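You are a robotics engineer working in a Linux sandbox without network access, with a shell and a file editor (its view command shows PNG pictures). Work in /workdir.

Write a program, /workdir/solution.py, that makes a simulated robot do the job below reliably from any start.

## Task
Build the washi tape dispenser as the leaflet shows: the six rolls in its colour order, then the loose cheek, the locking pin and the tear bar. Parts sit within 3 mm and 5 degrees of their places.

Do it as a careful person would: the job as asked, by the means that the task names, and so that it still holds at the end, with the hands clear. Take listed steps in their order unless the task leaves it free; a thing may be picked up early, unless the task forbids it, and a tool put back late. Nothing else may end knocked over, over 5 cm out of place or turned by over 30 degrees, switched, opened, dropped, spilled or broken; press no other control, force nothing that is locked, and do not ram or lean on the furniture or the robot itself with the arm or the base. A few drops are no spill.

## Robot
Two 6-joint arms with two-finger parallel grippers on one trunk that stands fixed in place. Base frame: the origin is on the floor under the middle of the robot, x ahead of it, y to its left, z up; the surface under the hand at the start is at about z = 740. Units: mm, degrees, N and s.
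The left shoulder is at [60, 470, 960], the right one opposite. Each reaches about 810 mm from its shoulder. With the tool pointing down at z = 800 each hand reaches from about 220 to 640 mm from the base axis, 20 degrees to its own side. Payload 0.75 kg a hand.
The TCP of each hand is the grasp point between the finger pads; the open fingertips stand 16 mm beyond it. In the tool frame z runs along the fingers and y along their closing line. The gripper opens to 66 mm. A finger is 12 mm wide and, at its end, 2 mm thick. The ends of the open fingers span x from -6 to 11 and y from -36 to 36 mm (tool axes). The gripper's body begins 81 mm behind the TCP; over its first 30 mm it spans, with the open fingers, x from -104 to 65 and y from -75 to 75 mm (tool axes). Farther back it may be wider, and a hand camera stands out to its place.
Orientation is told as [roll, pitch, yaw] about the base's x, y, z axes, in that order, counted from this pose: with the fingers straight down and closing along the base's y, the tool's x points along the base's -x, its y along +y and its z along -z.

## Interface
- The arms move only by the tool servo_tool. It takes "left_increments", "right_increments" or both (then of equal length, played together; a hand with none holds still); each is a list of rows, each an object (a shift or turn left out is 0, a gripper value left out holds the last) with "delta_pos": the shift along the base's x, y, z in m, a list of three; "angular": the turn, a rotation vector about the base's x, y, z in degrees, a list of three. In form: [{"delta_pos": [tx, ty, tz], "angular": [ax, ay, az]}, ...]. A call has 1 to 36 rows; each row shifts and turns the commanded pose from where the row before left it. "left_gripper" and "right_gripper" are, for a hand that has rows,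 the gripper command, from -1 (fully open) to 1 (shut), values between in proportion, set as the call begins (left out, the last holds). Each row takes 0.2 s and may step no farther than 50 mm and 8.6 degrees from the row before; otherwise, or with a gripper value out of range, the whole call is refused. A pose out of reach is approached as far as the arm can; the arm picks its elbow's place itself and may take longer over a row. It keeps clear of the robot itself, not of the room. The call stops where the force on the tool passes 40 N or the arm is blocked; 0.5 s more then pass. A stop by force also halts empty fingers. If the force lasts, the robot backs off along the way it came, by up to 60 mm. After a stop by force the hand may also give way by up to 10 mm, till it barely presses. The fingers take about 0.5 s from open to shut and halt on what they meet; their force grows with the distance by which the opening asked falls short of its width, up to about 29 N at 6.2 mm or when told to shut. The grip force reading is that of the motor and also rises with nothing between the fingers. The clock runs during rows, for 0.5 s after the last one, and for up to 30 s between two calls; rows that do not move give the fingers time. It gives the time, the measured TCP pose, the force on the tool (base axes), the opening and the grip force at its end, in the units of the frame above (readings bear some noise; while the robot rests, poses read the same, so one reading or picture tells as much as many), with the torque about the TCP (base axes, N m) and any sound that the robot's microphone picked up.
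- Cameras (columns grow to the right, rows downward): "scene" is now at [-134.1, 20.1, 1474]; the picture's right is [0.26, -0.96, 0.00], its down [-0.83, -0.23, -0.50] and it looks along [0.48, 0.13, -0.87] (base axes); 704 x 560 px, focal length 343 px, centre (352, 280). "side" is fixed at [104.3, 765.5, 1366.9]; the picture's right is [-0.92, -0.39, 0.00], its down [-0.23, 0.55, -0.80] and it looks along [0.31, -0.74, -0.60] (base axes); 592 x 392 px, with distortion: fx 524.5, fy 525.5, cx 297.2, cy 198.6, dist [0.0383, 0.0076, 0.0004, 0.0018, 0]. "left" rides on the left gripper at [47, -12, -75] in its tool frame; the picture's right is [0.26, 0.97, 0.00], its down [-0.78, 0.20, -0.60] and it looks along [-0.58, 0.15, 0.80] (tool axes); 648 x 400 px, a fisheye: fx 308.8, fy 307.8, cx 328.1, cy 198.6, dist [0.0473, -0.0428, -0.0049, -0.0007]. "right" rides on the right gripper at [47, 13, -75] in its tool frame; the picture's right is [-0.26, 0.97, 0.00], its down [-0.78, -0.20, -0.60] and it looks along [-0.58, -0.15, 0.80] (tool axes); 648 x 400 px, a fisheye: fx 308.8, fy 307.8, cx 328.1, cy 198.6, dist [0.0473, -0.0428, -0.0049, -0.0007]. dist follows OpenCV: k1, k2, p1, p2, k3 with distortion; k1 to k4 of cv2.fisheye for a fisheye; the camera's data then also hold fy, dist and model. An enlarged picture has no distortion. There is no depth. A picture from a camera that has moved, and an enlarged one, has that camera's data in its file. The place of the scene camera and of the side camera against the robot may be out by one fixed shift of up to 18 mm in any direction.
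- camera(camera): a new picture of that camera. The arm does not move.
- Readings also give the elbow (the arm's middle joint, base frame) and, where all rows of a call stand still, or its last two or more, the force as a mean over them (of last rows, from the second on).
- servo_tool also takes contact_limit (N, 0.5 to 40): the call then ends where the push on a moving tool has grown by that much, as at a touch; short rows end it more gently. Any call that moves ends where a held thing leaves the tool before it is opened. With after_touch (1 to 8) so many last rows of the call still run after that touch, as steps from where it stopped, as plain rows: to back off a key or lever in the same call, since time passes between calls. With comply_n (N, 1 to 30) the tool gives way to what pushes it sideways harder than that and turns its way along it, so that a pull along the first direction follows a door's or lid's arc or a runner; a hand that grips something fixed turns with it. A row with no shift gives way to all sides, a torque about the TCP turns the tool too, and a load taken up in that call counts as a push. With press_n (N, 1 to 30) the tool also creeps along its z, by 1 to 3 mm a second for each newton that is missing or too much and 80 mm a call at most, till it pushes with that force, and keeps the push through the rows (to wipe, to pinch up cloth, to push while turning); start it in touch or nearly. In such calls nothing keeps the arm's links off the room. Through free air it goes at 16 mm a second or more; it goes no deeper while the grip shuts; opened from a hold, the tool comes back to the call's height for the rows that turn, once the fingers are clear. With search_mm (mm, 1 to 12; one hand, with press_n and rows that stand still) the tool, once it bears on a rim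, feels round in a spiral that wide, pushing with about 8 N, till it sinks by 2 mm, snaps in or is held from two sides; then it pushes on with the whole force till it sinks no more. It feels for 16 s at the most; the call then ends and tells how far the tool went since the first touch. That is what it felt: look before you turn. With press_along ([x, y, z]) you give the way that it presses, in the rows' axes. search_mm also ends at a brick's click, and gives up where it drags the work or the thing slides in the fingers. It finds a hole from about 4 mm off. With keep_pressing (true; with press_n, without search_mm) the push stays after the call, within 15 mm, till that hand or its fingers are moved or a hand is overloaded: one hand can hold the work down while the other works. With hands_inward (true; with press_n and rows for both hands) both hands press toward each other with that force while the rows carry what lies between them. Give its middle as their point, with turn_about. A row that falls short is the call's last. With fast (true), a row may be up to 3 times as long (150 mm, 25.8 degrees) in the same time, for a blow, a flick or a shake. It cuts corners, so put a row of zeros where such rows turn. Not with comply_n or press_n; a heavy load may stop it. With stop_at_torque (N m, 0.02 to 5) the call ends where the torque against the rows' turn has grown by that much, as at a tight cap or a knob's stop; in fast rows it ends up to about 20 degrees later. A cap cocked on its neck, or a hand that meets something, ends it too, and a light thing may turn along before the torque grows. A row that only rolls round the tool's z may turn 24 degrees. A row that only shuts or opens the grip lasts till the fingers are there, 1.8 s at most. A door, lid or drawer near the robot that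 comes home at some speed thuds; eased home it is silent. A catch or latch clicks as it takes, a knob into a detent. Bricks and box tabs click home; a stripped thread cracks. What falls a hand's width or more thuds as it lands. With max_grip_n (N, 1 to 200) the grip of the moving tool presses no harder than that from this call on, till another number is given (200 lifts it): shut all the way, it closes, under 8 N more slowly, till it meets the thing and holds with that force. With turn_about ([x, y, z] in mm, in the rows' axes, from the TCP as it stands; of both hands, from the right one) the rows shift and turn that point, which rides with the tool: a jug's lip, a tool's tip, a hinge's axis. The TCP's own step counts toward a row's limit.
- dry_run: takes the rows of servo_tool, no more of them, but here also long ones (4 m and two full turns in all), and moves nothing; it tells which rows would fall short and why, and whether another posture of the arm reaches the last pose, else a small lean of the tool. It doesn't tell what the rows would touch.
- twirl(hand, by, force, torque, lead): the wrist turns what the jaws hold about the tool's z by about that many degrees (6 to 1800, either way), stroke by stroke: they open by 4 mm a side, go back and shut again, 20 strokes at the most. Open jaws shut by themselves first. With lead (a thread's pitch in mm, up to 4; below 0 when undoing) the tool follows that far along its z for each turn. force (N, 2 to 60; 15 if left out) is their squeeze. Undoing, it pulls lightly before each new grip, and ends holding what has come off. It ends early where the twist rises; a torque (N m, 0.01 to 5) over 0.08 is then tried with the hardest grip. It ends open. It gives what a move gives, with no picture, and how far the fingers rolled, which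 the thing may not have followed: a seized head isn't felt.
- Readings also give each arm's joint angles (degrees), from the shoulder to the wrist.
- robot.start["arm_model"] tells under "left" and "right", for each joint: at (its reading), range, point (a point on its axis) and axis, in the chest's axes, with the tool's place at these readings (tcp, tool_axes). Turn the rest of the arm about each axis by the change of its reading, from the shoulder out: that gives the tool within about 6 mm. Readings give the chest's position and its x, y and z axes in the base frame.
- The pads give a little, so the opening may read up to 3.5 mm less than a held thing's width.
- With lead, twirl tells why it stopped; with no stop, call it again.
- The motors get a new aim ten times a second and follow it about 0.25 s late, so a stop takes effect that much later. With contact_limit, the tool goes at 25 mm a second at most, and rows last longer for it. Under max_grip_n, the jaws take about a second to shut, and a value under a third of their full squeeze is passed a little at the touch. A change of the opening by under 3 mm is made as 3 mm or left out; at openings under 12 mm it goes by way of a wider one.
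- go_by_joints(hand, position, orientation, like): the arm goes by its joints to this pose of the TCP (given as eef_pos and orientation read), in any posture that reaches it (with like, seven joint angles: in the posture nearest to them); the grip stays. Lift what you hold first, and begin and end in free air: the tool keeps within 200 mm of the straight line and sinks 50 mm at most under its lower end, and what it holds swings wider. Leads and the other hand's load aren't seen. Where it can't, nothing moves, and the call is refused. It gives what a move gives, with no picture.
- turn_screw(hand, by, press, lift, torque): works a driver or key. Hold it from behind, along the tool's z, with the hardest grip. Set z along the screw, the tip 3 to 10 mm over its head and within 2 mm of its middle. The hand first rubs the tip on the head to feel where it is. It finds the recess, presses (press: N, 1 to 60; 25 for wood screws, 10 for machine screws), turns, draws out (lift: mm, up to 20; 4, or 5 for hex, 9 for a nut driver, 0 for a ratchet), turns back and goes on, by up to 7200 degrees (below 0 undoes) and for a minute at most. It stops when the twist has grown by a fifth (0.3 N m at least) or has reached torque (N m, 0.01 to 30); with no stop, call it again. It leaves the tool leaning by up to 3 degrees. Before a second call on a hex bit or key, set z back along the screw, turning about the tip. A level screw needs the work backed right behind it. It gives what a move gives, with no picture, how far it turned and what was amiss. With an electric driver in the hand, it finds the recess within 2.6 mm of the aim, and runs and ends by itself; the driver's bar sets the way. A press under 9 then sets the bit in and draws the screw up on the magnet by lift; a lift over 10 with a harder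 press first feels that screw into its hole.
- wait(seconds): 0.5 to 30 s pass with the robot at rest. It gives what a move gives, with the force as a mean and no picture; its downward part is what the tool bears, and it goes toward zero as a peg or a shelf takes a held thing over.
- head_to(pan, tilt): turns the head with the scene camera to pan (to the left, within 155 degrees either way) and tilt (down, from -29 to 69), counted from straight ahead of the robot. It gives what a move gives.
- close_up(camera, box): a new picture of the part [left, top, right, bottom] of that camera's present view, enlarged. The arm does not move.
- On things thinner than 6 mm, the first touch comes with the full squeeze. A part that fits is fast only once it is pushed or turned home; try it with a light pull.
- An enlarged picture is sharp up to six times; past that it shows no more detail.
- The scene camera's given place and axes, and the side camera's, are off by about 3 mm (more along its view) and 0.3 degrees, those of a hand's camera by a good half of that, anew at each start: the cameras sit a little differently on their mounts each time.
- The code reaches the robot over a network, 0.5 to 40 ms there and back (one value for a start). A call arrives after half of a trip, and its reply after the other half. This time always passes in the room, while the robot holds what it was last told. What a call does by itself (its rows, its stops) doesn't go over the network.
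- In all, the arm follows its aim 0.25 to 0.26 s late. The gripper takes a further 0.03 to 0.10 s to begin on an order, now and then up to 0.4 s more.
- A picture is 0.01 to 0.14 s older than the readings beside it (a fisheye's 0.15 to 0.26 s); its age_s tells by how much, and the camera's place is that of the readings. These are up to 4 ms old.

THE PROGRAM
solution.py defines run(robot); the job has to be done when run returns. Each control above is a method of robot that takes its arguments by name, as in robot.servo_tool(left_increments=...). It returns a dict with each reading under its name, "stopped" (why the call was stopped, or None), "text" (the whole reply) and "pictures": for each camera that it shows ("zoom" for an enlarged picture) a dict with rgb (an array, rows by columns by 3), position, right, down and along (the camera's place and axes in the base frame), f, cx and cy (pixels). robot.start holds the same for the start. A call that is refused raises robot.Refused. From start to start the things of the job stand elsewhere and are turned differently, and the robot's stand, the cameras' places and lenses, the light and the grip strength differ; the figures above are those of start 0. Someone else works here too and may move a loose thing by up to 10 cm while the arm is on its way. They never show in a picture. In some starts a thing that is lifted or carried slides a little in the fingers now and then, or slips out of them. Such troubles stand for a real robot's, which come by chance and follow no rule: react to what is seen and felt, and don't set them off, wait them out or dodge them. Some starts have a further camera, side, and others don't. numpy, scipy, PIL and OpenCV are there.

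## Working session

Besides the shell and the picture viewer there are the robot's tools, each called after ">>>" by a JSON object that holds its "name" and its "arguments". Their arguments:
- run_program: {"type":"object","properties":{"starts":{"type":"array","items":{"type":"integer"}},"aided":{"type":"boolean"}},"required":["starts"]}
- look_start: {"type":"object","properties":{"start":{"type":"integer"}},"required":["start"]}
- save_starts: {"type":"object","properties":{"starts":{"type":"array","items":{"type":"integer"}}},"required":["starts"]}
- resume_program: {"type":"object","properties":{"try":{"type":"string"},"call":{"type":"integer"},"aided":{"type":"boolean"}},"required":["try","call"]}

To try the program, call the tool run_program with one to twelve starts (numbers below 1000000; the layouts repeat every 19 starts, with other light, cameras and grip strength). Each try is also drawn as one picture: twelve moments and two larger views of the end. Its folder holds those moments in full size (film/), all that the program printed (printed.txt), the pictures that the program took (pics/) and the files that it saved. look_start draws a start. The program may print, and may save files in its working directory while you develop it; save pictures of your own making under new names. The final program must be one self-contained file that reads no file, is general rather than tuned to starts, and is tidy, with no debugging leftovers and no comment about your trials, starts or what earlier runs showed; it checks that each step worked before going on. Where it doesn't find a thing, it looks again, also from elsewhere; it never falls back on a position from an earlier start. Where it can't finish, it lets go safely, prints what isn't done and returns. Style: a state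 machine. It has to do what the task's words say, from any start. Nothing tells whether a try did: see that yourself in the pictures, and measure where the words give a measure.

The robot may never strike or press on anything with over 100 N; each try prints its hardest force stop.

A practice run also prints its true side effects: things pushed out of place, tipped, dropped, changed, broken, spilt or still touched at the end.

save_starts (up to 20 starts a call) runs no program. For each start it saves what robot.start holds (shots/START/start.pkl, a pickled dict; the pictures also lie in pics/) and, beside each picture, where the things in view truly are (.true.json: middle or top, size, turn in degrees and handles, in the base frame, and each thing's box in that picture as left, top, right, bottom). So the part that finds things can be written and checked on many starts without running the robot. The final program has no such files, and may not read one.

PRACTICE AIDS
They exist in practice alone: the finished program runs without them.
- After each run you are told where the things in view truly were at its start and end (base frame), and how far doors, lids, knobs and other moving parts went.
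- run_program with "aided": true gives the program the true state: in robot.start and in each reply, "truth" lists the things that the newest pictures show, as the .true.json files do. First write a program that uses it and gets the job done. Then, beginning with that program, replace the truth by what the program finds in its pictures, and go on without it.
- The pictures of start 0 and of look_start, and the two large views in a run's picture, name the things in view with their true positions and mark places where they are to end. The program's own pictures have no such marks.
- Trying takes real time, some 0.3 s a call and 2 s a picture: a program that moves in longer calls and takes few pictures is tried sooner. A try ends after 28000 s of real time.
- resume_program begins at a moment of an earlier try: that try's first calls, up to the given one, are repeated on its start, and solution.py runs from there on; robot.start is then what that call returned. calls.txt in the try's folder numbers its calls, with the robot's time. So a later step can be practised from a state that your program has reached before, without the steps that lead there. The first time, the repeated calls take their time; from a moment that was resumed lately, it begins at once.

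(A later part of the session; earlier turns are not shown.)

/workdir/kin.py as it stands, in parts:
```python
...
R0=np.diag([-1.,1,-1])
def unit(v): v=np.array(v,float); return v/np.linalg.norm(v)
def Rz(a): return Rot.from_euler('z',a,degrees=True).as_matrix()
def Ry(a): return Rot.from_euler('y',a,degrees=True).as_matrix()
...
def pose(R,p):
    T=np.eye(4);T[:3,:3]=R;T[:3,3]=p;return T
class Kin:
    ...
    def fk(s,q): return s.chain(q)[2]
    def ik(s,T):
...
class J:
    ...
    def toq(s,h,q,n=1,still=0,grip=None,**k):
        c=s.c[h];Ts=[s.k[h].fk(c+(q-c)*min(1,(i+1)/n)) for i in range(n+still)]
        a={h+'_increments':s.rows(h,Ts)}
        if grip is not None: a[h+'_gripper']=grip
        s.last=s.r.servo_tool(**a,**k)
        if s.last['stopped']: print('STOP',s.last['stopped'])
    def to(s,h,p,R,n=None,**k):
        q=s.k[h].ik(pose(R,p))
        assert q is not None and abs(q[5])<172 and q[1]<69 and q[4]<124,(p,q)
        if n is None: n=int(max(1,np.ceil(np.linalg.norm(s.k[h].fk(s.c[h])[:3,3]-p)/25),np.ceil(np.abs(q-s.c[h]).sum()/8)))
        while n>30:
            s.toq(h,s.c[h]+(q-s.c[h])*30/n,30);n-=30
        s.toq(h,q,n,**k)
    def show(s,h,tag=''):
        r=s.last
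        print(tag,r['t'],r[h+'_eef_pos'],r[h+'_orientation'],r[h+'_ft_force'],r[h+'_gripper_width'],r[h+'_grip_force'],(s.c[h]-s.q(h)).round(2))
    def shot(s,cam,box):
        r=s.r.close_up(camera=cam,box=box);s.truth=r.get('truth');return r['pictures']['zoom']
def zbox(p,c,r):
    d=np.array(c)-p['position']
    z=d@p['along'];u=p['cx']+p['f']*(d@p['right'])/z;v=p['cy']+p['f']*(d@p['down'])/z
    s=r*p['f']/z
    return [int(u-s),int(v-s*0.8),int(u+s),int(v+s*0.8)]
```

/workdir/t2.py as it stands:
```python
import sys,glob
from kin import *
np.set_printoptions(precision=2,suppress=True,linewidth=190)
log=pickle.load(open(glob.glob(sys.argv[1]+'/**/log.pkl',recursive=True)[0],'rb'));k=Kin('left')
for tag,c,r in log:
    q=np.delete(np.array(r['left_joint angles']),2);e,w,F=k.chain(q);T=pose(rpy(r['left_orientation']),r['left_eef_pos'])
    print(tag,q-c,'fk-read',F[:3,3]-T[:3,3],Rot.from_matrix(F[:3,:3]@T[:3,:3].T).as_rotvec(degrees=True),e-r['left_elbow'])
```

```bash
cd /workdir; python3 t2.py runs/007_start0
```

```text
arrive [-0.01 -0.77  0.06 -0.2   0.51  0.09] fk-read [-0.52 -0.2  -0.01] [ 0.06  0.13 -0.07] [-0.09 -0.18 -0.14]
2 [ 0.09 -0.97  1.16 -0.5  -0.49  0.09] fk-read [-0.12  0.21  0.08] [0.05 0.14 0.  ] [-0.14 -0.58 -0.26]
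-2 [ 0.09  1.53  0.16  0.    0.11 -0.01] fk-read [ 0.24  0.08 -0.26] [-0.04  0.06  0.05] [ 0.48 -0.3  -0.11]
2 [ 0.19 -0.97  1.06 -0.6  -0.49  0.09] fk-read [-0.32 -0.09 -0.15] [ 0.02  0.01 -0.03] [-0.31 -0.77 -0.16]
-2 [0.19 1.13 0.36 0.2  0.01 0.09] fk-read [0.24 0.15 0.4 ] [ 0.    0.   -0.07] [ 0.24 -0.1   0.18]
arrive [ 0.09  0.27 -0.32  0.    0.95  0.09] fk-read [ 0.36  0.13 -0.03] [0.02 0.03 0.  ] [-0.02  0.33 -0.39]
2 [-0.31 -1.53  0.68  0.1   0.05 -0.31] fk-read [ 0.19 -0.09  0.14] [-0.02  0.09  0.02] [-0.22  0.52  0.31]
-2 [-0.11  0.07 -0.22  0.7   1.15 -0.51] fk-read [-0.22  0.23 -0.03] [0.04 0.1  0.01] [ 0.31 -0.34 -0.55]
2 [-0.41 -1.53  0.58  0.    0.25 -0.61] fk-read [ 0.13 -0.14  0.16] [-0.01  0.02  0.05] [-0.15 -0.6   0.51]
-2 [ 0.09  0.17 -0.22  0.4   1.05 -0.31] fk-read [-0.12 -0.26  0.09] [ 0.03  0.07 -0.08] [-0.24  0.03  0.37]
arrive [ 0.09 -1.17  1.46 -0.5  -0.79 -0.11] fk-read [-0.29 -0.1   0.26] [-0.    0.12 -0.07] [-0.39 -0.23  0.14]
2 [-0.01 -1.07  1.36 -0.4  -0.59 -0.01] fk-read [0.33 0.17 0.53] [-0.01  0.02 -0.06] [-0.11  0.16  0.27]
-2 [ 0.29  1.43  0.46 -0.    0.01  0.49] fk-read [ 0.36  0.21 -0.21] [0.02 0.11 0.04] [-0.29  0.51  0.41]
2 [ 0.19 -1.17  1.56 -0.4  -0.89  0.19] fk-read [-0.24 -0.05 -0.15] [ 0.04  0.1  -0.16] [ 0.2  -0.1  -0.39]
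-2 [ 0.29  1.53 -0.04 -0.    0.31  0.49] fk-read [-0.24 -0.27  0.52] [-0.16  0.05 -0.05] [-0.11  0.09 -0.21]
arrive [ 0.39  0.17 -0.12 -0.2   0.85  0.29] fk-read [ 0.02 -0.16  0.15] [-0.05  0.04 -0.12] [ 0.38  0.39 -0.19]
2 [-0.01 -1.63  0.98 -0.2  -0.15 -0.11] fk-read [-0.17  0.2  -0.13] [ 0.08  0.04 -0.05] [ 0.09 -0.4  -0.59]
-2 [ 0.09  0.17 -0.22  0.3   0.85 -0.41] fk-read [ 0.01 -0.23  0.01] [-0.    0.07 -0.05] [-0.14 -0.17  0.57]
2 [ 0.09 -1.63  0.78 -0.2   0.15 -0.11] fk-read [-0.38 -0.09 -0.58] [ 0.04  0.12 -0.06] [ 0.13 -0.68 -0.49]
-2 [ 0.09 -0.03 -0.02  0.2   1.05  0.09] fk-read [ 0.1  -0.02 -0.14] [ 0.06  0.09 -0.01] [ 0.18 -0.28 -0.27]
arrive [ 0.19 -1.27  1.46 -0.6  -0.69  0.09] fk-read [-0.42 -0.31  0.27] [-0.05  0.05 -0.11] [-0.11  0.01  0.56]
2 [ 0.09 -1.17  1.46 -0.4  -0.89  0.19] fk-read [ 0.14 -0.1   0.14] [-0.04  0.04 -0.06] [ 0.47  0.2  -0.39]
-2 [ 0.19  1.33  0.06 -0.    0.51  0.19] fk-read [0.13 0.04 0.05] [ 0.03  0.01 -0.14] [-0.41  0.15  0.63]
2 [ 0.09 -1.07  1.16 -0.6  -0.49 -0.01] fk-read [ 0.21 -0.18  0.19] [ 0.02  0.01 -0.03] [-0.38 -0.34  0.27]
-2 [ 0.19  1.43  0.16 -0.    0.41  0.19] fk-read [ 0.04  0.27 -0.35] [ 0.1   0.08 -0.04] [-0.04 -0.08  0.11]
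arrive [ 0.29  0.27 -0.02  0.    0.55  0.09] fk-read [-0.12 -0.05  0.11] [-0.04  0.05 -0.1 ] [-0.24  0.37 -0.49]
2 [ 0.19 -1.43  0.68 -0.3   0.15 -0.01] fk-read [ 0.08 -0.2  -0.  ] [-0.03  0.05 -0.01] [ 0.1  -0.2   0.51]
-2 [ 0.09  0.27 -0.22  0.4   0.85 -0.31] fk-read [-0.26  0.02  0.3 ] [-0.02 -0.01 -0.09] [ 0.2  -0.36  0.39]
2 [-0.01 -1.43  0.68 -0.1   0.05 -0.21] fk-read [-0.34 -0.06 -0.19] [ 0.07  0.07 -0.1 ] [ 0.22 -0.13  0.31]
-2 [ 0.09 -0.03  0.18  0.4   0.75 -0.21] fk-read [-0.35  0.47 -0.08] [ 0.07  0.09 -0.09] [-0.02 -0.38 -0.37]
rep [ 0.09 -0.03  0.18  0.4   0.65 -0.21] fk-read [-0.07  0.17 -0.18] [0.02 0.11 0.01] [-0.02 -0.38 -0.37]
rep [ 0.19 -1.83  1.18 -0.3  -0.25  0.29] fk-read [ 0.11  0.25 -0.15] [-0.    0.01 -0.01] [ 0.43  0.08 -0.39]
rep [-0.01  0.27 -0.22  0.4   0.85 -0.41] fk-read [ 0.21 -0.05  0.4 ] [-0.02 -0.01 -0.09] [ 0.45 -0.09  0.29]
rep [-0.01 -1.63  0.88 -0.3  -0.05  0.09] fk-read [-0.36 -0.07 -0.12] [ 0.05  0.09 -0.11] [ 0.39 -0.5  -0.39]
rep [ 0.19  0.17 -0.22  0.3   0.75 -0.21] fk-read [ 0.02 -0.45 -0.08] [-0.07  0.08 -0.05] [ 0.02 -0.03  0.47]
rep [-0.01 -1.73  0.88 -0.2   0.05 -0.11] fk-read [0.1  0.33 0.31] [-0.02  0.04  0.04] [-0.03 -0.08 -0.49]
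rep [-0.01  0.07 -0.12  0.5   0.95 -0.41] fk-read [0.44 0.03 0.27] [ 0.01 -0.07 -0.02] [-0.44  0.39 -0.55]
rep [ 0.09 -1.63  0.88 -0.2   0.15 -0.31] fk-read [-0.51  0.11 -0.29] [ 0.09  0.1  -0.16] [ 0.13  0.52 -0.39]
rep [ 0.19  0.07 -0.02  0.4   1.05 -0.21] fk-read [-0.19  0.18  0.04] [-0.02  0.06 -0.09] [ 0.38  0.16 -0.45]
rep [-0.01 -1.53  0.78  0.    0.05 -0.21] fk-read [-0.53  0.33 -0.29] [ 0.11  0.12 -0.04] [-0.3   0.18  0.51]
rep [ 0.19  0.07  0.08  0.3   0.75 -0.11] fk-read [-0.23  0.08 -0.05] [ 0.04  0.15 -0.15] [ 0.48  0.26 -0.35]
rep [-0.11 -1.73  0.98  0.    0.05 -0.21] fk-read [-0.24  0.27  0.11] [ 0.01  0.12 -0.04] [ 0.13 -0.2  -0.59]
rep [ 0.19 -0.13 -0.12  0.2   1.05  0.19] fk-read [ 0.1   0.21 -0.01] [ 0.05  0.02 -0.  ] [ 0.3  -0.16 -0.19]
rep [-0.11 -1.63  0.68  0.1   0.25 -0.31] fk-read [-0.21 -0.37 -0.13] [-0.06  0.07 -0.09] [ 0.35 -0.52 -0.49]
rep [ 0.29 -0.03 -0.02  0.2   0.85  0.09] fk-read [-0.26 -0.27  0.07] [-0.05  0.02 -0.01] [ 0.09  0.69 -0.37]
rep [-0.31 -1.53  0.68  0.1   0.25 -0.41] fk-read [-0.38  0.52 -0.25] [-0.01  0.15  0.01] [-0.22  0.52  0.31]
rep [-0.01 -0.33  0.08  0.5   0.95 -0.51] fk-read [ 0.08  0.27 -0.28] [ 0.01  0.07 -0.02] [-0.3  -0.35 -0.04]
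rep [ 0.09 -2.03  1.08 -0.2  -0.05  0.09] fk-read [ 0.03 -0.53 -0.09] [-0.04  0.09 -0.06] [ 0.66 -0.3  -0.3 ]
rep [-0.01  0.07 -0.22  0.2   1.05 -0.21] fk-read [-0.23 -0.25  0.01] [ 0.01  0.   -0.01] [ 0.46  0.29 -0.75]
rep [ 0.09 -1.63  0.88 -0.3   0.05  0.09] fk-read [ 0.04 -0.36  0.19] [ 0.01  0.07 -0.11] [ 0.23 -0.68 -0.29]
```

```bash
cd /workdir; cat kin.py > solution.py; cat >> solution.py <<'E'
CAM={'left':(np.array([47,-12,-75.]),unit([-0.58,0.15,0.8])),'right':(np.array([47,13,-75.]),unit([-0.58,-0.15,0.8]))}
def run(robot):
    np.set_printoptions(precision=2,suppress=True,linewidth=150)
    b=J(robot);log=[]
    sc=robot.start['pictures']['scene'];sd=robot.start['pictures']['side']
    def rec(name,cam,box):
        z=b.shot(cam,box);log.append((name,cam,z,{k:v for k,v in b.last.items() if k not in('pictures',)}))
    b.to('right',[300,-450,1000],R0);b.to('left',[300,480,1000],R0)
    obs={'stand':([354,107,785],'left',230,110),'pin':([384,258,800],'left',190,70),'bar':([428,345,780],'left',210,90),'roll':([275,370,767],'left',175,45),'cheek':([472,-116,776],'right',190,65)}
    for n,(c,h,d,r) in obs.items():
        for cam,p in(('scene',sc),('side',sd)):
            try: rec(n,cam,zbox(p,c,max(r,70)))
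            except robot.Refused as e: print(e)
    for n,(c,h,d,r) in obs.items():
        c=np.array(c,float);k=b.k[h];rad=np.degrees(np.arctan2(*(c-k.sh)[1::-1]))
        if n=='cheek': b.to('left',[300,480,1000],R0)
        for yaw,pitch in((-135,0),(-90,0),(-45,20),(0,-25),(0,25),(45,-15),(90,0),(140,0)):
            R=Rz(rad+yaw)@Ry(pitch)@R0
            p=c-R@(CAM[h][1]*d+CAM[h][0])
            if p[2]<850: p=p-R@CAM[h][1]*min(60,(850-p[2])/0.7)
            q=k.ik(pose(R,p))
            if q is None or abs(q[5])>170 or q[1]>68 or q[4]>123 or p[0]>490: print('skip',n,yaw,pitch,p);continue
            cur=k.fk(b.c[h]);b.to(h,cur[:3,3]*[1,1,0]+[0,0,max(900,cur[2,3])],cur[:3,:3])
            b.to(h,p*[1,1,0]+[0,0,max(900,p[2])],R);b.to(h,p,R,still=2)
            s=int(308*np.arctan(r/d))+15
            rec(n,h,[328-s,max(0,199-s),328+s,min(400,199+s)])
        cur=k.fk(b.c[h]);b.to(h,cur[:3,3]*[1,1,0]+[0,0,920],cur[:3,:3])
    b.to('right',[300,-450,1000],R0)
    pickle.dump(log,open('log.pkl','wb'))
    h='left'
    b.to(h,[330,200,920],R0)
    c0=b.c[h].copy();k=b.k[h]
    for st in (0.01,0.2):
        for i in range(8):
            T=k.fk(b.c[h]);b.to(h,T[:3,3]+[st*(-1)**i,0,0],T[:3,:3]);b.show(h,st)
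    p=np.array([354,107,802.])+Rz(-93)@[-25,12,0];R=Rz(-93)@R0
    b.to(h,p+[0,0,90],R);b.to(h,p+[0,0,3],R,n=10);b.show(h)
    b.toq(h,b.c[h],4,grip=1);b.show(h,'grip')
    for i in range(4):
        p=p+[-12,-20,0];R=Rz(-12)@R
        b.to(h,p,R,n=5,still=3);b.show(h,'drag')
    for i in range(6):
        p=p+[0,0,8];b.to(h,p,R,n=2,still=3);b.show(h,'lift')
        print([t for t in robot.camera(camera='scene')['truth'] if 'stand' in t['name']])
    p=p-[0,0,48];b.to(h,p,R,n=10,still=3);b.show(h,'down')
    b.toq(h,b.c[h],4,grip=-1)
    b.to(h,p+[0,0,120],R)
E
```

```text
(no output)
```

>>> {"name": "run_program", "arguments": {"starts": [1], "aided": true}}

```text
start 1: the program ran to its end; ended at 344 s after 208 calls; force stops 0; side effects: none; picture: runs/008_start1/film.png
truly, at the start (base frame, mm): dispenser stand middle [354.0, 107.0, 782.0], turned -93.0 degrees; washi roll middle [290.0, -133.0, 767.0], turned -116.0 degrees; washi roll middle [301.0, 322.0, 767.0], turned -62.0 degrees; washi roll middle [249.0, 419.0, 767.0], turned -62.0 degrees; washi roll middle [266.0, -183.0, 767.0], turned -116.0 degrees; washi roll middle [275.0, 370.0, 767.0], turned -62.0 degrees; washi roll middle [314.0, -84.0, 767.0], turned -116.0 degrees; loose cheek middle [472.0, -116.0, 776.0], turned -80.0 degrees; locking pin middle [384.0, 258.0, 790.0], turned -117.0 degrees; tear bar middle [428.0, 345.0, 776.0], turned -117.0 degrees; roll rest middle [290.0, -133.0, 745.0], turned -116.0 degrees; parts block middle [418.0, 325.0, 753.0], turned -117.0 degrees; roll rest middle [275.0, 370.0, 745.0], turned -62.0 degrees; leaflet middle [659.0, 94.0, 873.0], turned -89.0 degrees
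truly, at the end (base frame, mm): dispenser stand middle [350.0, 49.0, 782.0], turned -93.0 degrees; washi roll middle [290.0, -133.0, 767.0], turned -116.0 degrees; washi roll middle [301.0, 322.0, 767.0], turned -62.0 degrees; washi roll middle [249.0, 419.0, 767.0], turned -62.0 degrees; washi roll middle [266.0, -183.0, 767.0], turned -116.0 degrees; washi roll middle [275.0, 370.0, 767.0], turned -62.0 degrees; washi roll middle [314.0, -84.0, 767.0], turned -116.0 degrees; loose cheek middle [472.0, -116.0, 776.0], turned -80.0 degrees; locking pin middle [384.0, 258.0, 790.0], turned -117.0 degrees; tear bar middle [428.0, 345.0, 776.0], turned -117.0 degrees; roll rest middle [290.0, -133.0, 745.0], turned -116.0 degrees; leaflet middle [659.0, 94.0, 873.0], turned -89.0 degrees; parts block middle [418.0, 325.0, 753.0], turned -117.0 degrees; roll rest middle [275.0, 370.0, 745.0], turned -62.0 degrees
 201.8, 995.3] [3.1, 3.1, -5.8] [-0.4, 1.8, 0.5] 65.9 0.1 [  0.42   1.14  13.45   0.54 -18.92   6.26]
 318.2 [371.4, 131.7, 884.9] [2.2, 2.6, -98.7] [0.5, -0.9, 1.9] 65.9 0.1 [ -1.12   7.14   4.91   3.83 -12.04   3.14]
grip 319.9 [370.5, 132.9, 881.5] [2.0, 2.8, -98.7] [0.7, -0.5, 1.5] 0.0 18.6 [ -1.1    6.87   4.64   3.83 -11.92   3.14]
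drag 322.1 [357.5, 115.8, 876.9] [1.6, 3.1, -110.4] [-4.2, 4.0, -0.2] 0.0 19.1 [ -1.04   7.3    3.37   4.03 -10.97   2.84]
drag 324.2 [346.5, 96.4, 876.2] [1.6, 3.0, -122.5] [-3.2, 4.4, 0.5] 0.0 18.7 [-0.77  7.55  2.55  3.75 -9.69  3.27]
drag 326.3 [335.5, 75.6, 876.2] [1.8, 2.5, -134.4] [-3.8, 6.2, -0.1] 0.0 19.3 [-0.46  7.67  2.08  3.06 -8.54  3.77]
drag 328.5 [324.1, 56.2, 876.1] [1.8, 2.3, -146.3] [-3.3, 5.8, -0.3] 0.0 19.1 [-0.19  7.83  1.47  2.59 -7.67  4.19]
lift 330.0 [323.6, 56.2, 879.6] [1.4, 2.3, -146.4] [-2.7, 4.9, -0.9] 0.0 18.6 [-0.22  7.02  1.96  2.53 -7.82  4.25]
[{'name': 'dispenser stand', 'centre': [350.0, 49.0, 782.0], 'size': [175.0, 98.0, 84.0], 'yaw': -93.0, 'tilt': 0, 'foot_top_z': [740.0, 824.0]}]
lift 331.5 [322.9, 56.4, 883.1] [0.7, 2.3, -146.5] [-1.9, 3.5, -2.0] 0.0 18.9 [-0.25  6.24  2.41  2.43 -8.04  4.37]
[{'name': 'dispenser stand', 'centre': [350.0, 49.0, 782.0], 'size': [175.0, 98.0, 84.0], 'yaw': -93.0, 'tilt': 0, 'foot_top_z': [740.0, 824.0]}]
lift 333.1 [322.7, 56.7, 887.1] [0.3, 2.3, -146.5] [-1.7, 2.0, -1.8] 0.0 19.1 [-0.24  5.49  2.88  2.38 -8.25  4.45]
[{'name': 'dispenser stand', 'centre': [350.0, 49.0, 782.0], 'size': [175.0, 98.0, 84.0], 'yaw': -93.0, 'tilt': 0, 'foot_top_z': [740.0, 824.0]}]
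lift 334.7 [322.6, 56.9, 891.1] [-0.1, 2.4, -146.5] [-0.1, 1.2, -3.1] 0.0 18.8 [-0.38  4.81  3.22  2.69 -8.3   4.4 ]
[{'name': 'dispenser stand', 'centre': [350.0, 49.0, 782.0], 'size': [175.0, 98.0, 84.0], 'yaw': -93.0, 'tilt': 0, 'foot_top_z': [740.0, 824.0]}]
lift 336.2 [322.3, 57.6, 896.7] [-0.5, 2.4, -146.5] [-0.3, 0.2, -3.0] 0.0 18.9 [-0.3   4.35  3.52  2.52 -8.53  4.49]
[{'name': 'dispenser stand', 'centre': [350.0, 49.0, 782.0], 'size': [175.0, 98.0, 84.0], 'yaw': -93.0, 'tilt': 0, 'foot_top_z': [740.0, 824.0]}]
lift 337.8 [322.6, 56.5, 904.9] [-0.6, 2.4, -146.5] [-0.5, 1.3, -3.4] 0.0 18.7 [-0.38  3.96  4.22  2.59 -8.84  4.47]
[{'name': 'dispenser stand', 'centre': [350.0, 49.0, 782.0], 'size': [175.0, 98.0, 84.0], 'yaw': -93.0, 'tilt': 0, 'foot_top_z': [740.0, 824.0]}]
down 340.9 [324.4, 52.9, 879.4] [2.0, 2.4, -146.5] [1.3, -2.2, 1.4] 0.0 18.6 [-0.29  7.78  2.24  2.44 -8.01  4.24]
```

```bash
cd /workdir; cut -c1-170 runs/008_start1/printed.txt | head -32
```

```text
skip cheek -135 0 [492.25 -54.09 853.08]
skip cheek 0 25 [ 443.11 -120.37  872.6 ]
skip cheek 90 0 [ 501.46 -174.09  853.08]
skip cheek 140 0 [ 535.44 -130.77  853.08]
0.01 300.8 [333.7, 203.8, 994.9] [3.3, 3.3, -5.7] [-3.5, 4.4, -1.3] 65.9 0.1 [  0.51   1.34  13.08   0.53 -19.04   6.27]
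0.01 301.6 [333.8, 203.6, 995.1] [3.3, 3.2, -5.7] [-3.4, 2.6, -0.5] 65.9 0.0 [  0.58   1.26  13.21   0.42 -19.15   6.3 ]
0.01 302.3 [334.0, 203.4, 995.2] [3.3, 3.2, -5.8] [-3.0, 2.9, -2.1] 65.9 0.2 [  0.57   1.26  13.24   0.43 -19.12   6.35]
0.01 303.1 [334.3, 203.2, 995.3] [3.3, 3.2, -5.8] [-3.9, 3.4, 0.3] 65.9 0.1 [  0.58   1.25  13.28   0.44 -19.07   6.35]
0.01 303.8 [334.4, 203.0, 995.4] [3.2, 3.2, -5.8] [-2.6, 2.8, -0.9] 65.9 0.1 [  0.58   1.25  13.3    0.41 -19.04   6.35]
0.01 304.5 [334.4, 202.9, 995.4] [3.2, 3.2, -5.8] [-2.4, 2.2, -0.8] 65.9 0.0 [  0.58   1.25  13.3    0.4  -19.03   6.35]
0.01 305.3 [334.5, 202.7, 995.5] [3.2, 3.1, -5.8] [-1.5, 2.3, -0.3] 65.9 0.1 [  0.56   1.25  13.32   0.41 -18.99   6.34]
0.01 306.0 [334.3, 202.8, 995.5] [3.2, 3.1, -5.8] [-2.4, 1.8, 0.2] 65.9 0.1 [  0.44   1.17  13.42   0.59 -19.16   6.27]
0.2 306.7 [334.3, 202.7, 995.5] [3.2, 3.1, -5.8] [-1.5, 2.4, -0.4] 65.9 0.0 [  0.42   1.19  13.39   0.58 -19.13   6.25]
0.2 307.4 [334.4, 202.6, 995.5] [3.2, 3.1, -5.8] [-2.0, 1.6, 0.1] 65.9 0.0 [  0.44   1.16  13.43   0.58 -19.12   6.27]
0.2 308.2 [334.5, 202.5, 995.6] [3.2, 3.1, -5.8] [-1.3, 2.9, -0.2] 65.9 0.0 [  0.41   1.18  13.43   0.59 -19.11   6.25]
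0.2 308.9 [334.5, 202.4, 995.6] [3.1, 3.1, -5.8] [-1.4, 1.9, 0.2] 65.9 0.1 [  0.43   1.16  13.46   0.56 -19.1    6.27]
0.2 309.6 [334.5, 202.3, 995.6] [3.1, 3.1, -5.8] [-2.8, 2.1, -0.4] 65.9 0.0 [  0.41   1.18  13.43   0.55 -19.08   6.25]
0.2 310.4 [334.8, 201.9, 995.4] [3.1, 3.1, -5.8] [-0.7, 1.3, 0.2] 65.9 0.1 [  0.42   1.14  13.46   0.54 -18.96   6.27]
0.2 311.1 [334.8, 201.8, 995.4] [3.1, 3.1, -5.8] [-0.7, 1.4, -0.3] 65.9 0.0 [  0.39   1.16  13.43   0.54 -18.93   6.24]
0.2 311.8 [334.8, 201.8, 995.3] [3.1, 3.1, -5.8] [-0.4, 1.8, 0.5] 65.9 0.1 [  0.42   1.14  13.45   0.54 -18.92   6.26]
 318.2 [371.4, 131.7, 884.9] [2.2, 2.6, -98.7] [0.5, -0.9, 1.9] 65.9 0.1 [ -1.12   7.14   4.91   3.83 -12.04   3.14]
grip 319.9 [370.5, 132.9, 881.5] [2.0, 2.8, -98.7] [0.7, -0.5, 1.5] 0.0 18.6 [ -1.1    6.87   4.64   3.83 -11.92   3.14]
drag 322.1 [357.5, 115.8, 876.9] [1.6, 3.1, -110.4] [-4.2, 4.0, -0.2] 0.0 19.1 [ -1.04   7.3    3.37   4.03 -10.97   2.84]
drag 324.2 [346.5, 96.4, 876.2] [1.6, 3.0, -122.5] [-3.2, 4.4, 0.5] 0.0 18.7 [-0.77  7.55  2.55  3.75 -9.69  3.27]
drag 326.3 [335.5, 75.6, 876.2] [1.8, 2.5, -134.4] [-3.8, 6.2, -0.1] 0.0 19.3 [-0.46  7.67  2.08  3.06 -8.54  3.77]
drag 328.5 [324.1, 56.2, 876.1] [1.8, 2.3, -146.3] [-3.3, 5.8, -0.3] 0.0 19.1 [-0.19  7.83  1.47  2.59 -7.67  4.19]
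lift 330.0 [323.6, 56.2, 879.6] [1.4, 2.3, -146.4] [-2.7, 4.9, -0.9] 0.0 18.6 [-0.22  7.02  1.96  2.53 -7.82  4.25]
[{'name': 'dispenser stand', 'centre': [350.0, 49.0, 782.0], 'size': [175.0, 98.0, 84.0], 'yaw': -93.0, 'tilt': 0, 'foot_top_z': [740.0, 824.0]}]
lift 331.5 [322.9, 56.4, 883.1] [0.7, 2.3, -146.5] [-1.9, 3.5, -2.0] 0.0 18.9 [-0.25  6.24  2.41  2.43 -8.04  4.37]
[{'name': 'dispenser stand', 'centre': [350.0, 49.0, 782.0], 'size': [175.0, 98.0, 84.0], 'yaw': -93.0, 'tilt': 0, 'foot_top_z': [740.0, 824.0]}]
lift 333.1 [322.7, 56.7, 887.1] [0.3, 2.3, -146.5] [-1.7, 2.0, -1.8] 0.0 19.1 [-0.24  5.49  2.88  2.38 -8.25  4.45]
[{'name': 'dispenser stand', 'centre': [350.0, 49.0, 782.0], 'size': [175.0, 98.0, 84.0], 'yaw': -93.0, 'tilt': 0, 'foot_top_z': [740.0, 824.0]}]
```

```bash
cd /workdir; python3 -c "
import pickle,glob
log=pickle.load(open(glob.glob('runs/008_start1/**/log.pkl',recursive=True)[0],'rb'))
for i,(n,c,z,r) in enumerate(log):
    h=c if c in('left','right') else 'left'
    print(i,n,c,r['t'],r[h+'_eef_pos'],r[h+'_orientation'],z['f'],[(t['centre'],t['yaw']) for t in r['truth'] if 'stand' in t['name']],[k for k in r if not k.startswith(('left_','right_','chest','head','t','stopped','left joints','right joints'))])
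"; grep -v "servo_tool\|close_up\|camera" runs/008_start1/calls.txt | head; sed -n 13,75p runs/008_start1/calls.txt | tr '\n' ';'
```

```text
0 stand scene 10.0 [300.5, 480.2, 1001.5] [-0.5, 0.7, -0.3] 2690.1 [([354.0, 107.0, 782.0], -93.0)] []
1 stand side 10.0 [300.5, 480.2, 1001.5] [-0.5, 0.7, -0.3] 2093.5 [([354.0, 107.0, 782.0], -93.0)] []
2 pin scene 10.0 [300.5, 480.2, 1001.5] [-0.5, 0.7, -0.3] 4330.4 [([354.0, 107.0, 782.0], -93.0)] []
3 pin side 10.0 [300.5, 480.2, 1001.5] [-0.5, 0.7, -0.3] 2999.4 [([354.0, 107.0, 782.0], -93.0)] []
4 bar scene 10.0 [300.5, 480.2, 1001.5] [-0.5, 0.7, -0.3] 3542.9 [([354.0, 107.0, 782.0], -93.0)] []
5 bar side 10.0 [300.5, 480.2, 1001.5] [-0.5, 0.7, -0.3] 2223.8 [([354.0, 107.0, 782.0], -93.0)] []
6 roll scene 10.0 [300.5, 480.2, 1001.5] [-0.5, 0.7, -0.3] 4035.1 [([354.0, 107.0, 782.0], -93.0)] []
7 roll side 10.0 [300.5, 480.2, 1001.5] [-0.5, 0.7, -0.3] 3107.3 [([354.0, 107.0, 782.0], -93.0)] []
8 cheek scene 10.0 [300.5, 480.2, 1001.5] [-0.5, 0.7, -0.3] 4552.5 [([354.0, 107.0, 782.0], -93.0)] []
9 cheek side 10.0 [300.5, 480.2, 1001.5] [-0.5, 0.7, -0.3] 3420.1 [([354.0, 107.0, 782.0], -93.0)] []
10 stand left 20.8 [440.1, 123.4, 895.7] [-0.8, -1.6, 174.5] 555.7 [([354.0, 107.0, 782.0], -93.0)] []
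11 stand left 25.6 [403.8, 179.9, 886.8] [-2.5, -1.3, -141.1] 555.7 [([354.0, 107.0, 782.0], -93.0)] []
12 stand left 30.9 [335.8, 155.9, 918.9] [-1.2, 19.3, -96.3] 555.7 [([354.0, 107.0, 782.0], -93.0)] []
13 stand left 39.2 [255.7, 191.6, 856.8] [-0.4, -25.8, -50.6] 555.7 [([350.0, 49.0, 782.0], -93.0)] []
14 stand left 47.4 [314.2, 120.3, 923.0] [-0.2, 24.6, -50.6] 555.7 [([350.0, 49.0, 782.0], -93.0)] []
15 stand left 55.4 [239.6, 97.2, 874.6] [-0.3, -15.5, -5.6] 555.7 [([350.0, 49.0, 782.0], -93.0)] []
16 stand left 61.2 [298.1, 38.5, 895.2] [0.6, -1.4, 38.7] 555.7 [([350.0, 49.0, 782.0], -93.0)] []
17 stand left 66.0 [373.5, 21.4, 898.0] [-0.4, -1.2, 88.8] 555.7 [([350.0, 49.0, 782.0], -93.0)] []
18 pin left 80.2 [440.8, 286.7, 880.6] [-0.7, -1.5, -168.3] 732.2 [([350.0, 49.0, 782.0], -93.0)] []
19 pin left 84.6 [404.8, 321.5, 883.9] [-0.8, -0.7, -123.4] 732.2 [([350.0, 49.0, 782.0], -93.0)] []
20 pin left 90.2 [357.9, 290.4, 899.5] [-1.1, 19.4, -78.5] 732.2 [([350.0, 49.0, 782.0], -93.0)] []
21 pin left 98.1 [292.0, 298.2, 854.9] [-0.3, -25.8, -33.2] 732.2 [([350.0, 49.0, 782.0], -93.0)] []
22 pin left 105.7 [351.6, 261.5, 900.5] [-0.2, 24.7, -33.1] 732.2 [([350.0, 49.0, 782.0], -93.0)] []
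23 pin left 113.5 [307.6, 226.5, 864.9] [-0.2, -15.7, 11.5] 732.2 [([350.0, 49.0, 782.0], -93.0)] []
24 pin left 118.8 [361.6, 196.6, 882.2] [-0.2, -1.0, 56.4] 732.2 [([350.0, 49.0, 782.0], -93.0)] []
25 pin left 123.1 [418.3, 203.9, 882.4] [-0.2, -1.3, 106.4] 732.2 [([350.0, 49.0, 782.0], -93.0)] []
26 bar left 135.4 [485.2, 395.4, 878.1] [-0.5, -1.3, -153.8] 627.1 [([350.0, 49.0, 782.0], -93.0)] []
27 bar left 140.2 [433.5, 422.6, 879.6] [-0.6, -1.0, -109.4] 627.1 [([350.0, 49.0, 782.0], -93.0)] []
28 bar left 145.9 [390.9, 371.7, 898.1] [-1.0, 19.6, -64.2] 627.1 [([350.0, 49.0, 782.0], -93.0)] []
29 bar left 154.3 [298.7, 365.3, 851.8] [0.0, -25.8, -19.0] 627.1 [([350.0, 49.0, 782.0], -93.0)] []
30 bar left 162.8 [391.6, 338.1, 899.0] [-0.2, 25.1, -19.0] 627.1 [([350.0, 49.0, 782.0], -93.0)] []
31 bar left 171.0 [348.8, 285.4, 855.8] [-0.4, -15.9, 26.3] 627.1 [([350.0, 49.0, 782.0], -93.0)] []
32 bar left 176.8 [422.1, 268.9, 878.6] [-0.3, -1.1, 70.8] 627.1 [([350.0, 49.0, 782.0], -93.0)] []
33 bar left 181.6 [482.2, 291.0, 878.2] [-0.1, -1.2, 120.8] 627.1 [([350.0, 49.0, 782.0], -93.0)] []
34 roll left 195.7 [334.8, 411.3, 859.2] [-0.5, -1.1, -160.2] 1027.2 [([350.0, 49.0, 782.0], -93.0)] []
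35 roll left 200.7 [287.3, 441.5, 859.9] [-0.6, -1.0, -115.3] 1027.2 [([350.0, 49.0, 782.0], -93.0)] []
36 roll left 207.7 [251.0, 393.7, 858.1] [-0.7, 19.1, -70.2] 1027.2 [([350.0, 49.0, 782.0], -93.0)] []
37 roll left 215.7 [152.2, 404.6, 912.4] [5.2, -21.9, -31.2] 1027.2 [([350.0, 49.0, 782.0], -93.0)] ['left hand out of reach, approached as far as the arm can']
38 roll left 226.0 [254.0, 367.1, 931.8] [0.0, 27.2, -31.4] 1027.2 [([350.0, 49.0, 782.0], -93.0)] []
39 roll left 235.4 [185.0, 313.1, 926.0] [4.0, -12.6, 14.2] 1027.2 [([350.0, 49.0, 782.0], -93.0)] []
40 roll left 241.6 [268.2, 299.6, 934.1] [2.7, 2.2, 59.3] 1027.2 [([350.0, 49.0, 782.0], -93.0)] []
41 roll left 246.6 [325.1, 315.8, 933.7] [2.3, 2.2, 109.2] 1027.2 [([350.0, 49.0, 782.0], -93.0)] []
42 cheek right 264.5 [443.5, -59.6, 858.9] [0.3, -0.9, -48.9] 786.1 [([350.0, 49.0, 782.0], -93.0)] []
43 cheek right 270.1 [440.1, -96.7, 877.9] [0.7, 19.6, -4.2] 786.1 [([350.0, 49.0, 782.0], -93.0)] []
44 cheek right 280.7 [359.9, -183.7, 850.3] [1.3, -25.5, 40.6] 786.1 [([350.0, 49.0, 782.0], -93.0)] []
45 cheek right 288.6 [445.6, -211.6, 856.8] [1.5, -15.3, 85.9] 786.1 [([350.0, 49.0, 782.0], -93.0)] []
13 11.0 s servo_tool;14 17.5 s servo_tool;15 19.6 s servo_tool;16 20.8 s servo_tool;17 20.8 s close_up;18 21.5 s servo_tool;19 24.4 s servo_tool;20 25.6 s servo_tool;21 25.6 s close_up;22 26.3 s servo_tool;23 29.8 s servo_tool;24 30.9 s servo_tool;25 31.0 s close_up;26 31.7 s servo_tool;27 37.4 s servo_tool;28 39.2 s servo_tool;29 39.2 s close_up;30 40.5 s servo_tool;31 46.2 s servo_tool;32 47.4 s servo_tool;33 47.4 s close_up;34 48.1 s servo_tool;35 54.0 s servo_tool;36 55.4 s servo_tool;37 55.4 s close_up;38 56.3 s servo_tool;39 60.0 s servo_tool;40 61.2 s servo_tool;41 61.2 s close_up;42 61.9 s servo_tool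;43 64.9 s servo_tool;44 66.0 s servo_tool;45 66.0 s close_up;46 66.9 s servo_tool;47 67.7 s servo_tool;48 74.2 s servo_tool;49 79.1 s servo_tool;50 80.2 s servo_tool;51 80.2 s close_up;52 81.0 s servo_tool;53 83.3 s servo_tool;54 84.6 s servo_tool;55 84.7 s close_up;56 85.6 s servo_tool;57 89.1 s servo_tool;58 90.2 s servo_tool;59 90.3 s close_up;60 91.0 s servo_tool;61 96.1 s servo_tool;62 98.1 s servo_tool;63 98.1 s close_up;64 99.6 s servo_tool;65 104.5 s servo_tool;66 105.7 s servo_tool;67 105.7 s close_up;68 106.4 s servo_tool;69 111.9 s servo_tool;70 113.5 s servo_tool;71 113.5 s close_up;72 114.6 s servo_tool;73 117.7 s servo_tool;74 118.8 s servo_tool;75 118.9 s close_up;
```

View /workdir/runs/008_start1/film.png

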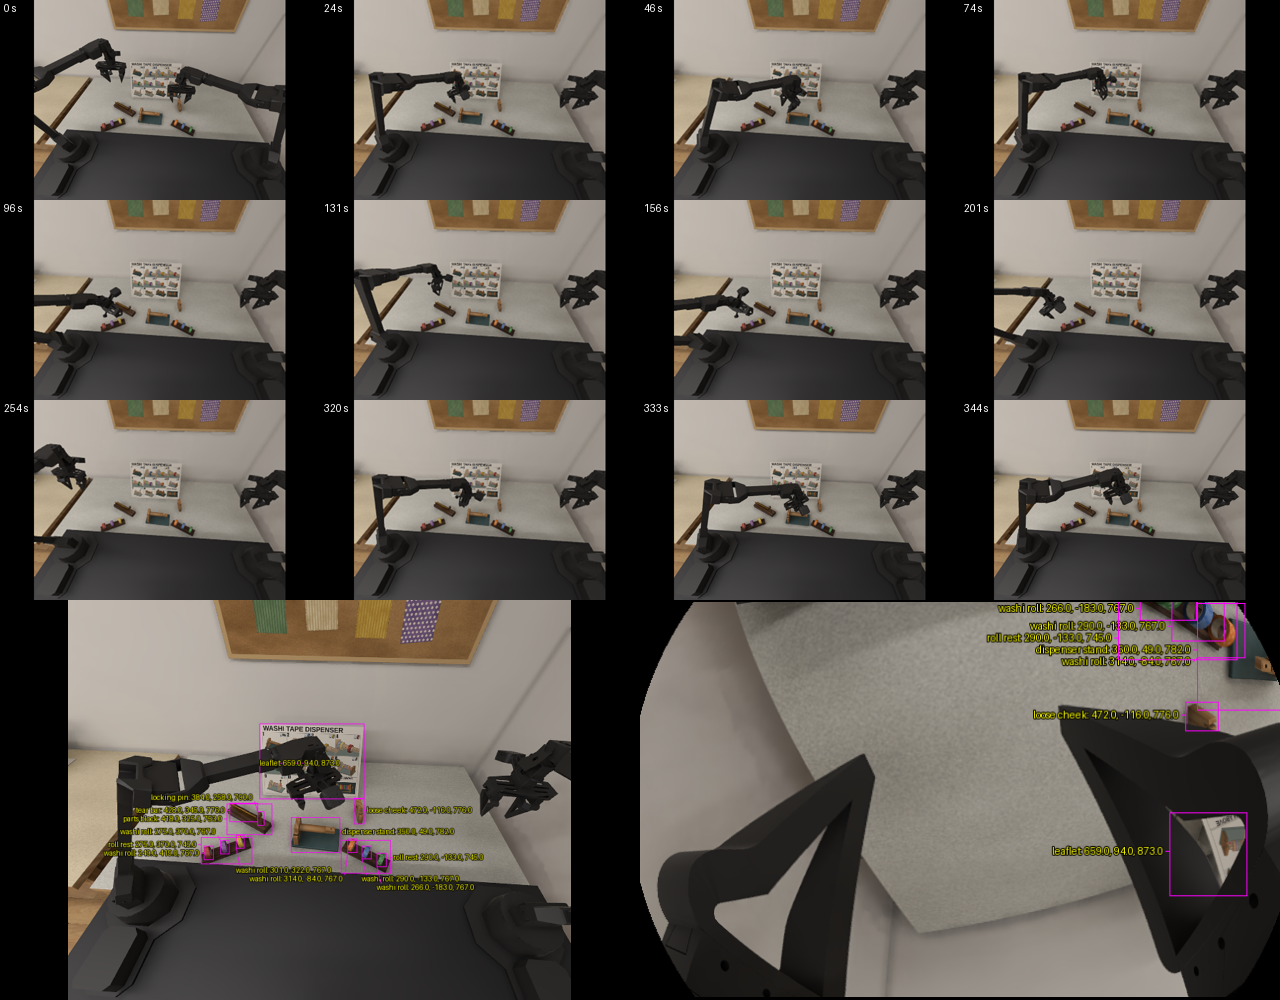

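```bash
cd /workdir; cp runs/008_start1/log.pkl views1.pkl 2>/dev/null || cp $(find runs/008_start1 -name log.pkl) views1.pkl; cat kin.py > solution.py; cat >> solution.py <<'E'
def run(robot):
    np.set_printoptions(precision=2,suppress=True,linewidth=150)
    b=J(robot);h='right'
    def st():
        t=[t for t in robot.camera(camera='scene')['truth'] if 'stand' in t['name']][0];print('   ',t['centre'],t['yaw'],t['tilt']);return t
    b.to('left',[300,480,1000],R0)
    t=st()
    p=np.array(t['centre'])+Rz(t['yaw'])@[-15,12,20];R=Rz(t['yaw']-180)@R0
    b.to(h,p+[0,0,70],R);t=st();b.to(h,p+[0,0,3],R,n=10);b.show(h)
    b.toq(h,b.c[h],4,grip=1);b.show(h,'grip');st()
    robot.camera(camera=h)
    for i in range(4):
        p=p+[-8,-3,0];R=Rz(12)@R
        b.to(h,p,R,n=5,still=3);b.show(h,'drag');st()
    for i in range(6):
        p=p+[0,0,8];b.to(h,p,R,n=2,still=3);b.show(h,'lift');st()
    for i in range(2):
        p=p+[-8,-3,0];R=Rz(12)@R
        b.to(h,p,R,n=5,still=3);b.show(h,'carry');st()
    p=p-[0,0,48];b.to(h,p,R,n=10,still=3);b.show(h,'down')
    b.toq(h,b.c[h],4,grip=-1)
    b.to(h,p+[0,0,120],R);st()
E
python3 -c "
import pickle
from PIL import Image,ImageDraw
log=pickle.load(open('views1.pkl','rb'))
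def m(idx,out,cols,s):
    W=Image.new('RGB',(s*cols,s*((len(idx)+cols-1)//cols)))
    for k,i in enumerate(idx):
        im=Image.fromarray(log[i][2]['rgb']);im=im.resize((s,int(s*im.height/im.width)),Image.LANCZOS);ImageDraw.Draw(im).text((3,3),str(i),fill=(255,255,0));W.paste(im,((k%cols)*s,(k//cols)*s))
    W.save(out)
m([0,1,10,11,12,13,14,15,16,17,8,9],'pics/a.png',4,480)
m([2,3,4,5,6,21,23,29,31,35,36,42,43,44,45],'pics/b.png',5,400)
"
```

```text
(no output)
```

>>> {"name": "run_program", "arguments": {"starts": [0], "aided": true}}

```text
start 0: the program ran to its end; ended at 41 s after 36 calls; force stops 0; side effects: none; picture: runs/009_start0/film.png
truly, at the start (base frame, mm): dispenser stand middle [383.0, -12.0, 782.0], turned 162.0 degrees; washi roll middle [288.0, -195.0, 767.0], turned -67.0 degrees; washi roll middle [380.0, 260.0, 767.0], turned -74.0 degrees; washi roll middle [350.0, 366.0, 767.0], turned -74.0 degrees; washi roll middle [309.0, -246.0, 767.0], turned -67.0 degrees; washi roll middle [365.0, 313.0, 767.0], turned -74.0 degrees; washi roll middle [267.0, -144.0, 767.0], turned -67.0 degrees; loose cheek middle [549.0, -203.0, 776.0], turned -105.0 degrees; locking pin middle [532.0, 168.0, 790.0], turned -76.0 degrees; tear bar middle [507.0, 263.0, 776.0], turned -76.0 degrees; roll rest middle [288.0, -195.0, 745.0], turned -67.0 degrees; roll rest middle [365.0, 313.0, 745.0], turned -74.0 degrees; parts block middle [513.0, 241.0, 753.0], turned -76.0 degrees; leaflet middle [729.0, 47.0, 873.0], turned -83.0 degrees
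truly, at the end (base frame, mm): dispenser stand middle [333.0, -53.0, 782.0], turned -128.0 degrees; washi roll middle [281.0, -202.0, 767.0], turned -151.0 degrees; washi roll middle [380.0, 260.0, 767.0], turned -74.0 degrees; washi roll middle [350.0, 366.0, 767.0], turned -74.0 degrees; washi roll middle [308.0, -250.0, 767.0], turned 29.0 degrees; washi roll middle [365.0, 313.0, 767.0], turned -74.0 degrees; washi roll middle [255.0, -154.0, 767.0], turned -151.0 degrees; loose cheek middle [549.0, -203.0, 776.0], turned -105.0 degrees; locking pin middle [532.0, 168.0, 790.0], turned -76.0 degrees; tear bar middle [507.0, 263.0, 776.0], turned -76.0 degrees; roll rest middle [281.0, -201.0, 745.0], turned -61.0 degrees; roll rest middle [365.0, 313.0, 745.0], turned -74.0 degrees; parts block middle [513.0, 241.0, 753.0], turned -76.0 degrees; leaflet middle [729.0, 47.0, 873.0], turned -83.0 degrees
    [383.0, -12.0, 782.0] 162.0 0
    [383.0, -12.0, 782.0] 162.0 0
 10.5 [393.5, -29.0, 810.2] [0.3, -0.5, -18.0] [1.4, 2.4, 2.5] 66.0 0.0 [-0.08  1.02 -0.94  0.4   0.39 -0.18]
grip 12.1 [394.1, -27.1, 809.9] [0.8, -0.6, -17.9] [0.4, 0.1, 1.7] 26.7 28.6 [-0.1   1.01 -0.97  0.27  0.98 -0.12]
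    [383.0, -14.0, 782.0] 162.0 0
drag 14.4 [392.7, -28.9, 809.1] [1.7, -1.0, -9.2] [10.5, 10.3, 7.6] 27.8 29.0 [ 0.44  0.73 -0.    0.06  1.17 -2.76]
    [381.0, -16.0, 782.0] 164.0 0
drag 16.6 [386.8, -34.0, 808.2] [1.5, -1.1, 2.4] [10.9, 10.8, 7.6] 29.4 28.4 [ 0.82  0.71 -0.13 -0.12  1.24 -2.7 ]
    [375.0, -22.0, 782.0] 170.0 0
drag 18.8 [380.7, -39.7, 807.0] [1.2, -1.2, 13.7] [8.8, 6.5, 4.4] 30.8 29.0 [ 1.18  0.72 -0.36 -0.15  1.3  -3.05]
    [369.0, -30.0, 782.0] 177.0 0
drag 21.0 [373.5, -43.9, 806.1] [0.9, -1.2, 25.9] [10.1, 6.3, 4.9] 32.8 29.0 [ 1.41  0.64 -0.38 -0.31  1.23 -2.55]
    [363.0, -35.0, 782.0] -176.0 0
lift 22.6 [369.1, -46.2, 806.3] [0.5, -0.1, 27.3] [6.0, 2.4, -1.0] 31.5 29.2 [ 1.25 -0.06 -0.66 -0.52  0.95 -1.29]
    [358.0, -38.0, 782.0] -171.0 0
lift 24.2 [365.5, -48.3, 806.6] [0.0, 0.9, 27.8] [3.7, 1.1, -6.1] 30.2 29.7 [ 1.   -0.77 -0.93 -0.37  0.81 -1.  ]
    [355.0, -41.0, 782.0] -167.0 0
lift 25.8 [362.1, -50.3, 807.3] [-0.5, 1.8, 28.1] [4.3, 0.3, -8.9] 28.9 29.1 [ 0.92 -1.33 -1.38 -0.58  0.86 -0.74]
    [351.0, -43.0, 782.0] -163.0 0
lift 27.4 [358.7, -52.3, 808.0] [-0.9, 2.9, 28.6] [0.3, -3.1, -10.9] 27.6 29.1 [ 0.7  -1.95 -1.72 -0.48  0.73 -0.47]
    [347.0, -46.0, 782.0] -157.0 0
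lift 29.0 [356.1, -53.1, 809.3] [-1.2, 3.5, 29.0] [0.5, -2.8, -12.8] 27.0 29.3 [ 0.46 -2.59 -1.94 -0.35  0.82 -0.31]
    [344.0, -47.0, 783.0] -154.0 1
lift 30.6 [354.5, -53.9, 812.0] [-1.5, 4.1, 29.3] [0.4, -1.6, -15.5] 26.8 29.6 [ 0.42 -3.17 -1.95 -0.46  0.67 -0.05]
    [342.0, -49.0, 786.0] -153.0 2
carry 32.8 [350.7, -55.7, 808.8] [-0.6, 4.5, 40.9] [7.9, 8.9, -14.9] 26.8 28.7 [ 0.7  -4.13 -0.87 -0.44  0.6  -0.16]
    [338.0, -52.0, 782.0] -141.0 0
carry 35.0 [343.1, -58.9, 808.8] [0.4, 4.5, 52.3] [9.7, 11.1, -12.5] 26.8 28.7 [ 0.92 -4.36 -0.58 -0.87  0.35 -0.5 ]
    [330.0, -57.0, 782.0] -130.0 0
down 38.2 [345.5, -54.5, 808.6] [0.7, 1.1, 52.9] [-3.5, -9.8, 18.4] 26.7 29.3 [ 0.8   1.2  -0.88 -0.77 -1.44  0.09]
    [333.0, -53.0, 782.0] -128.0 0
```

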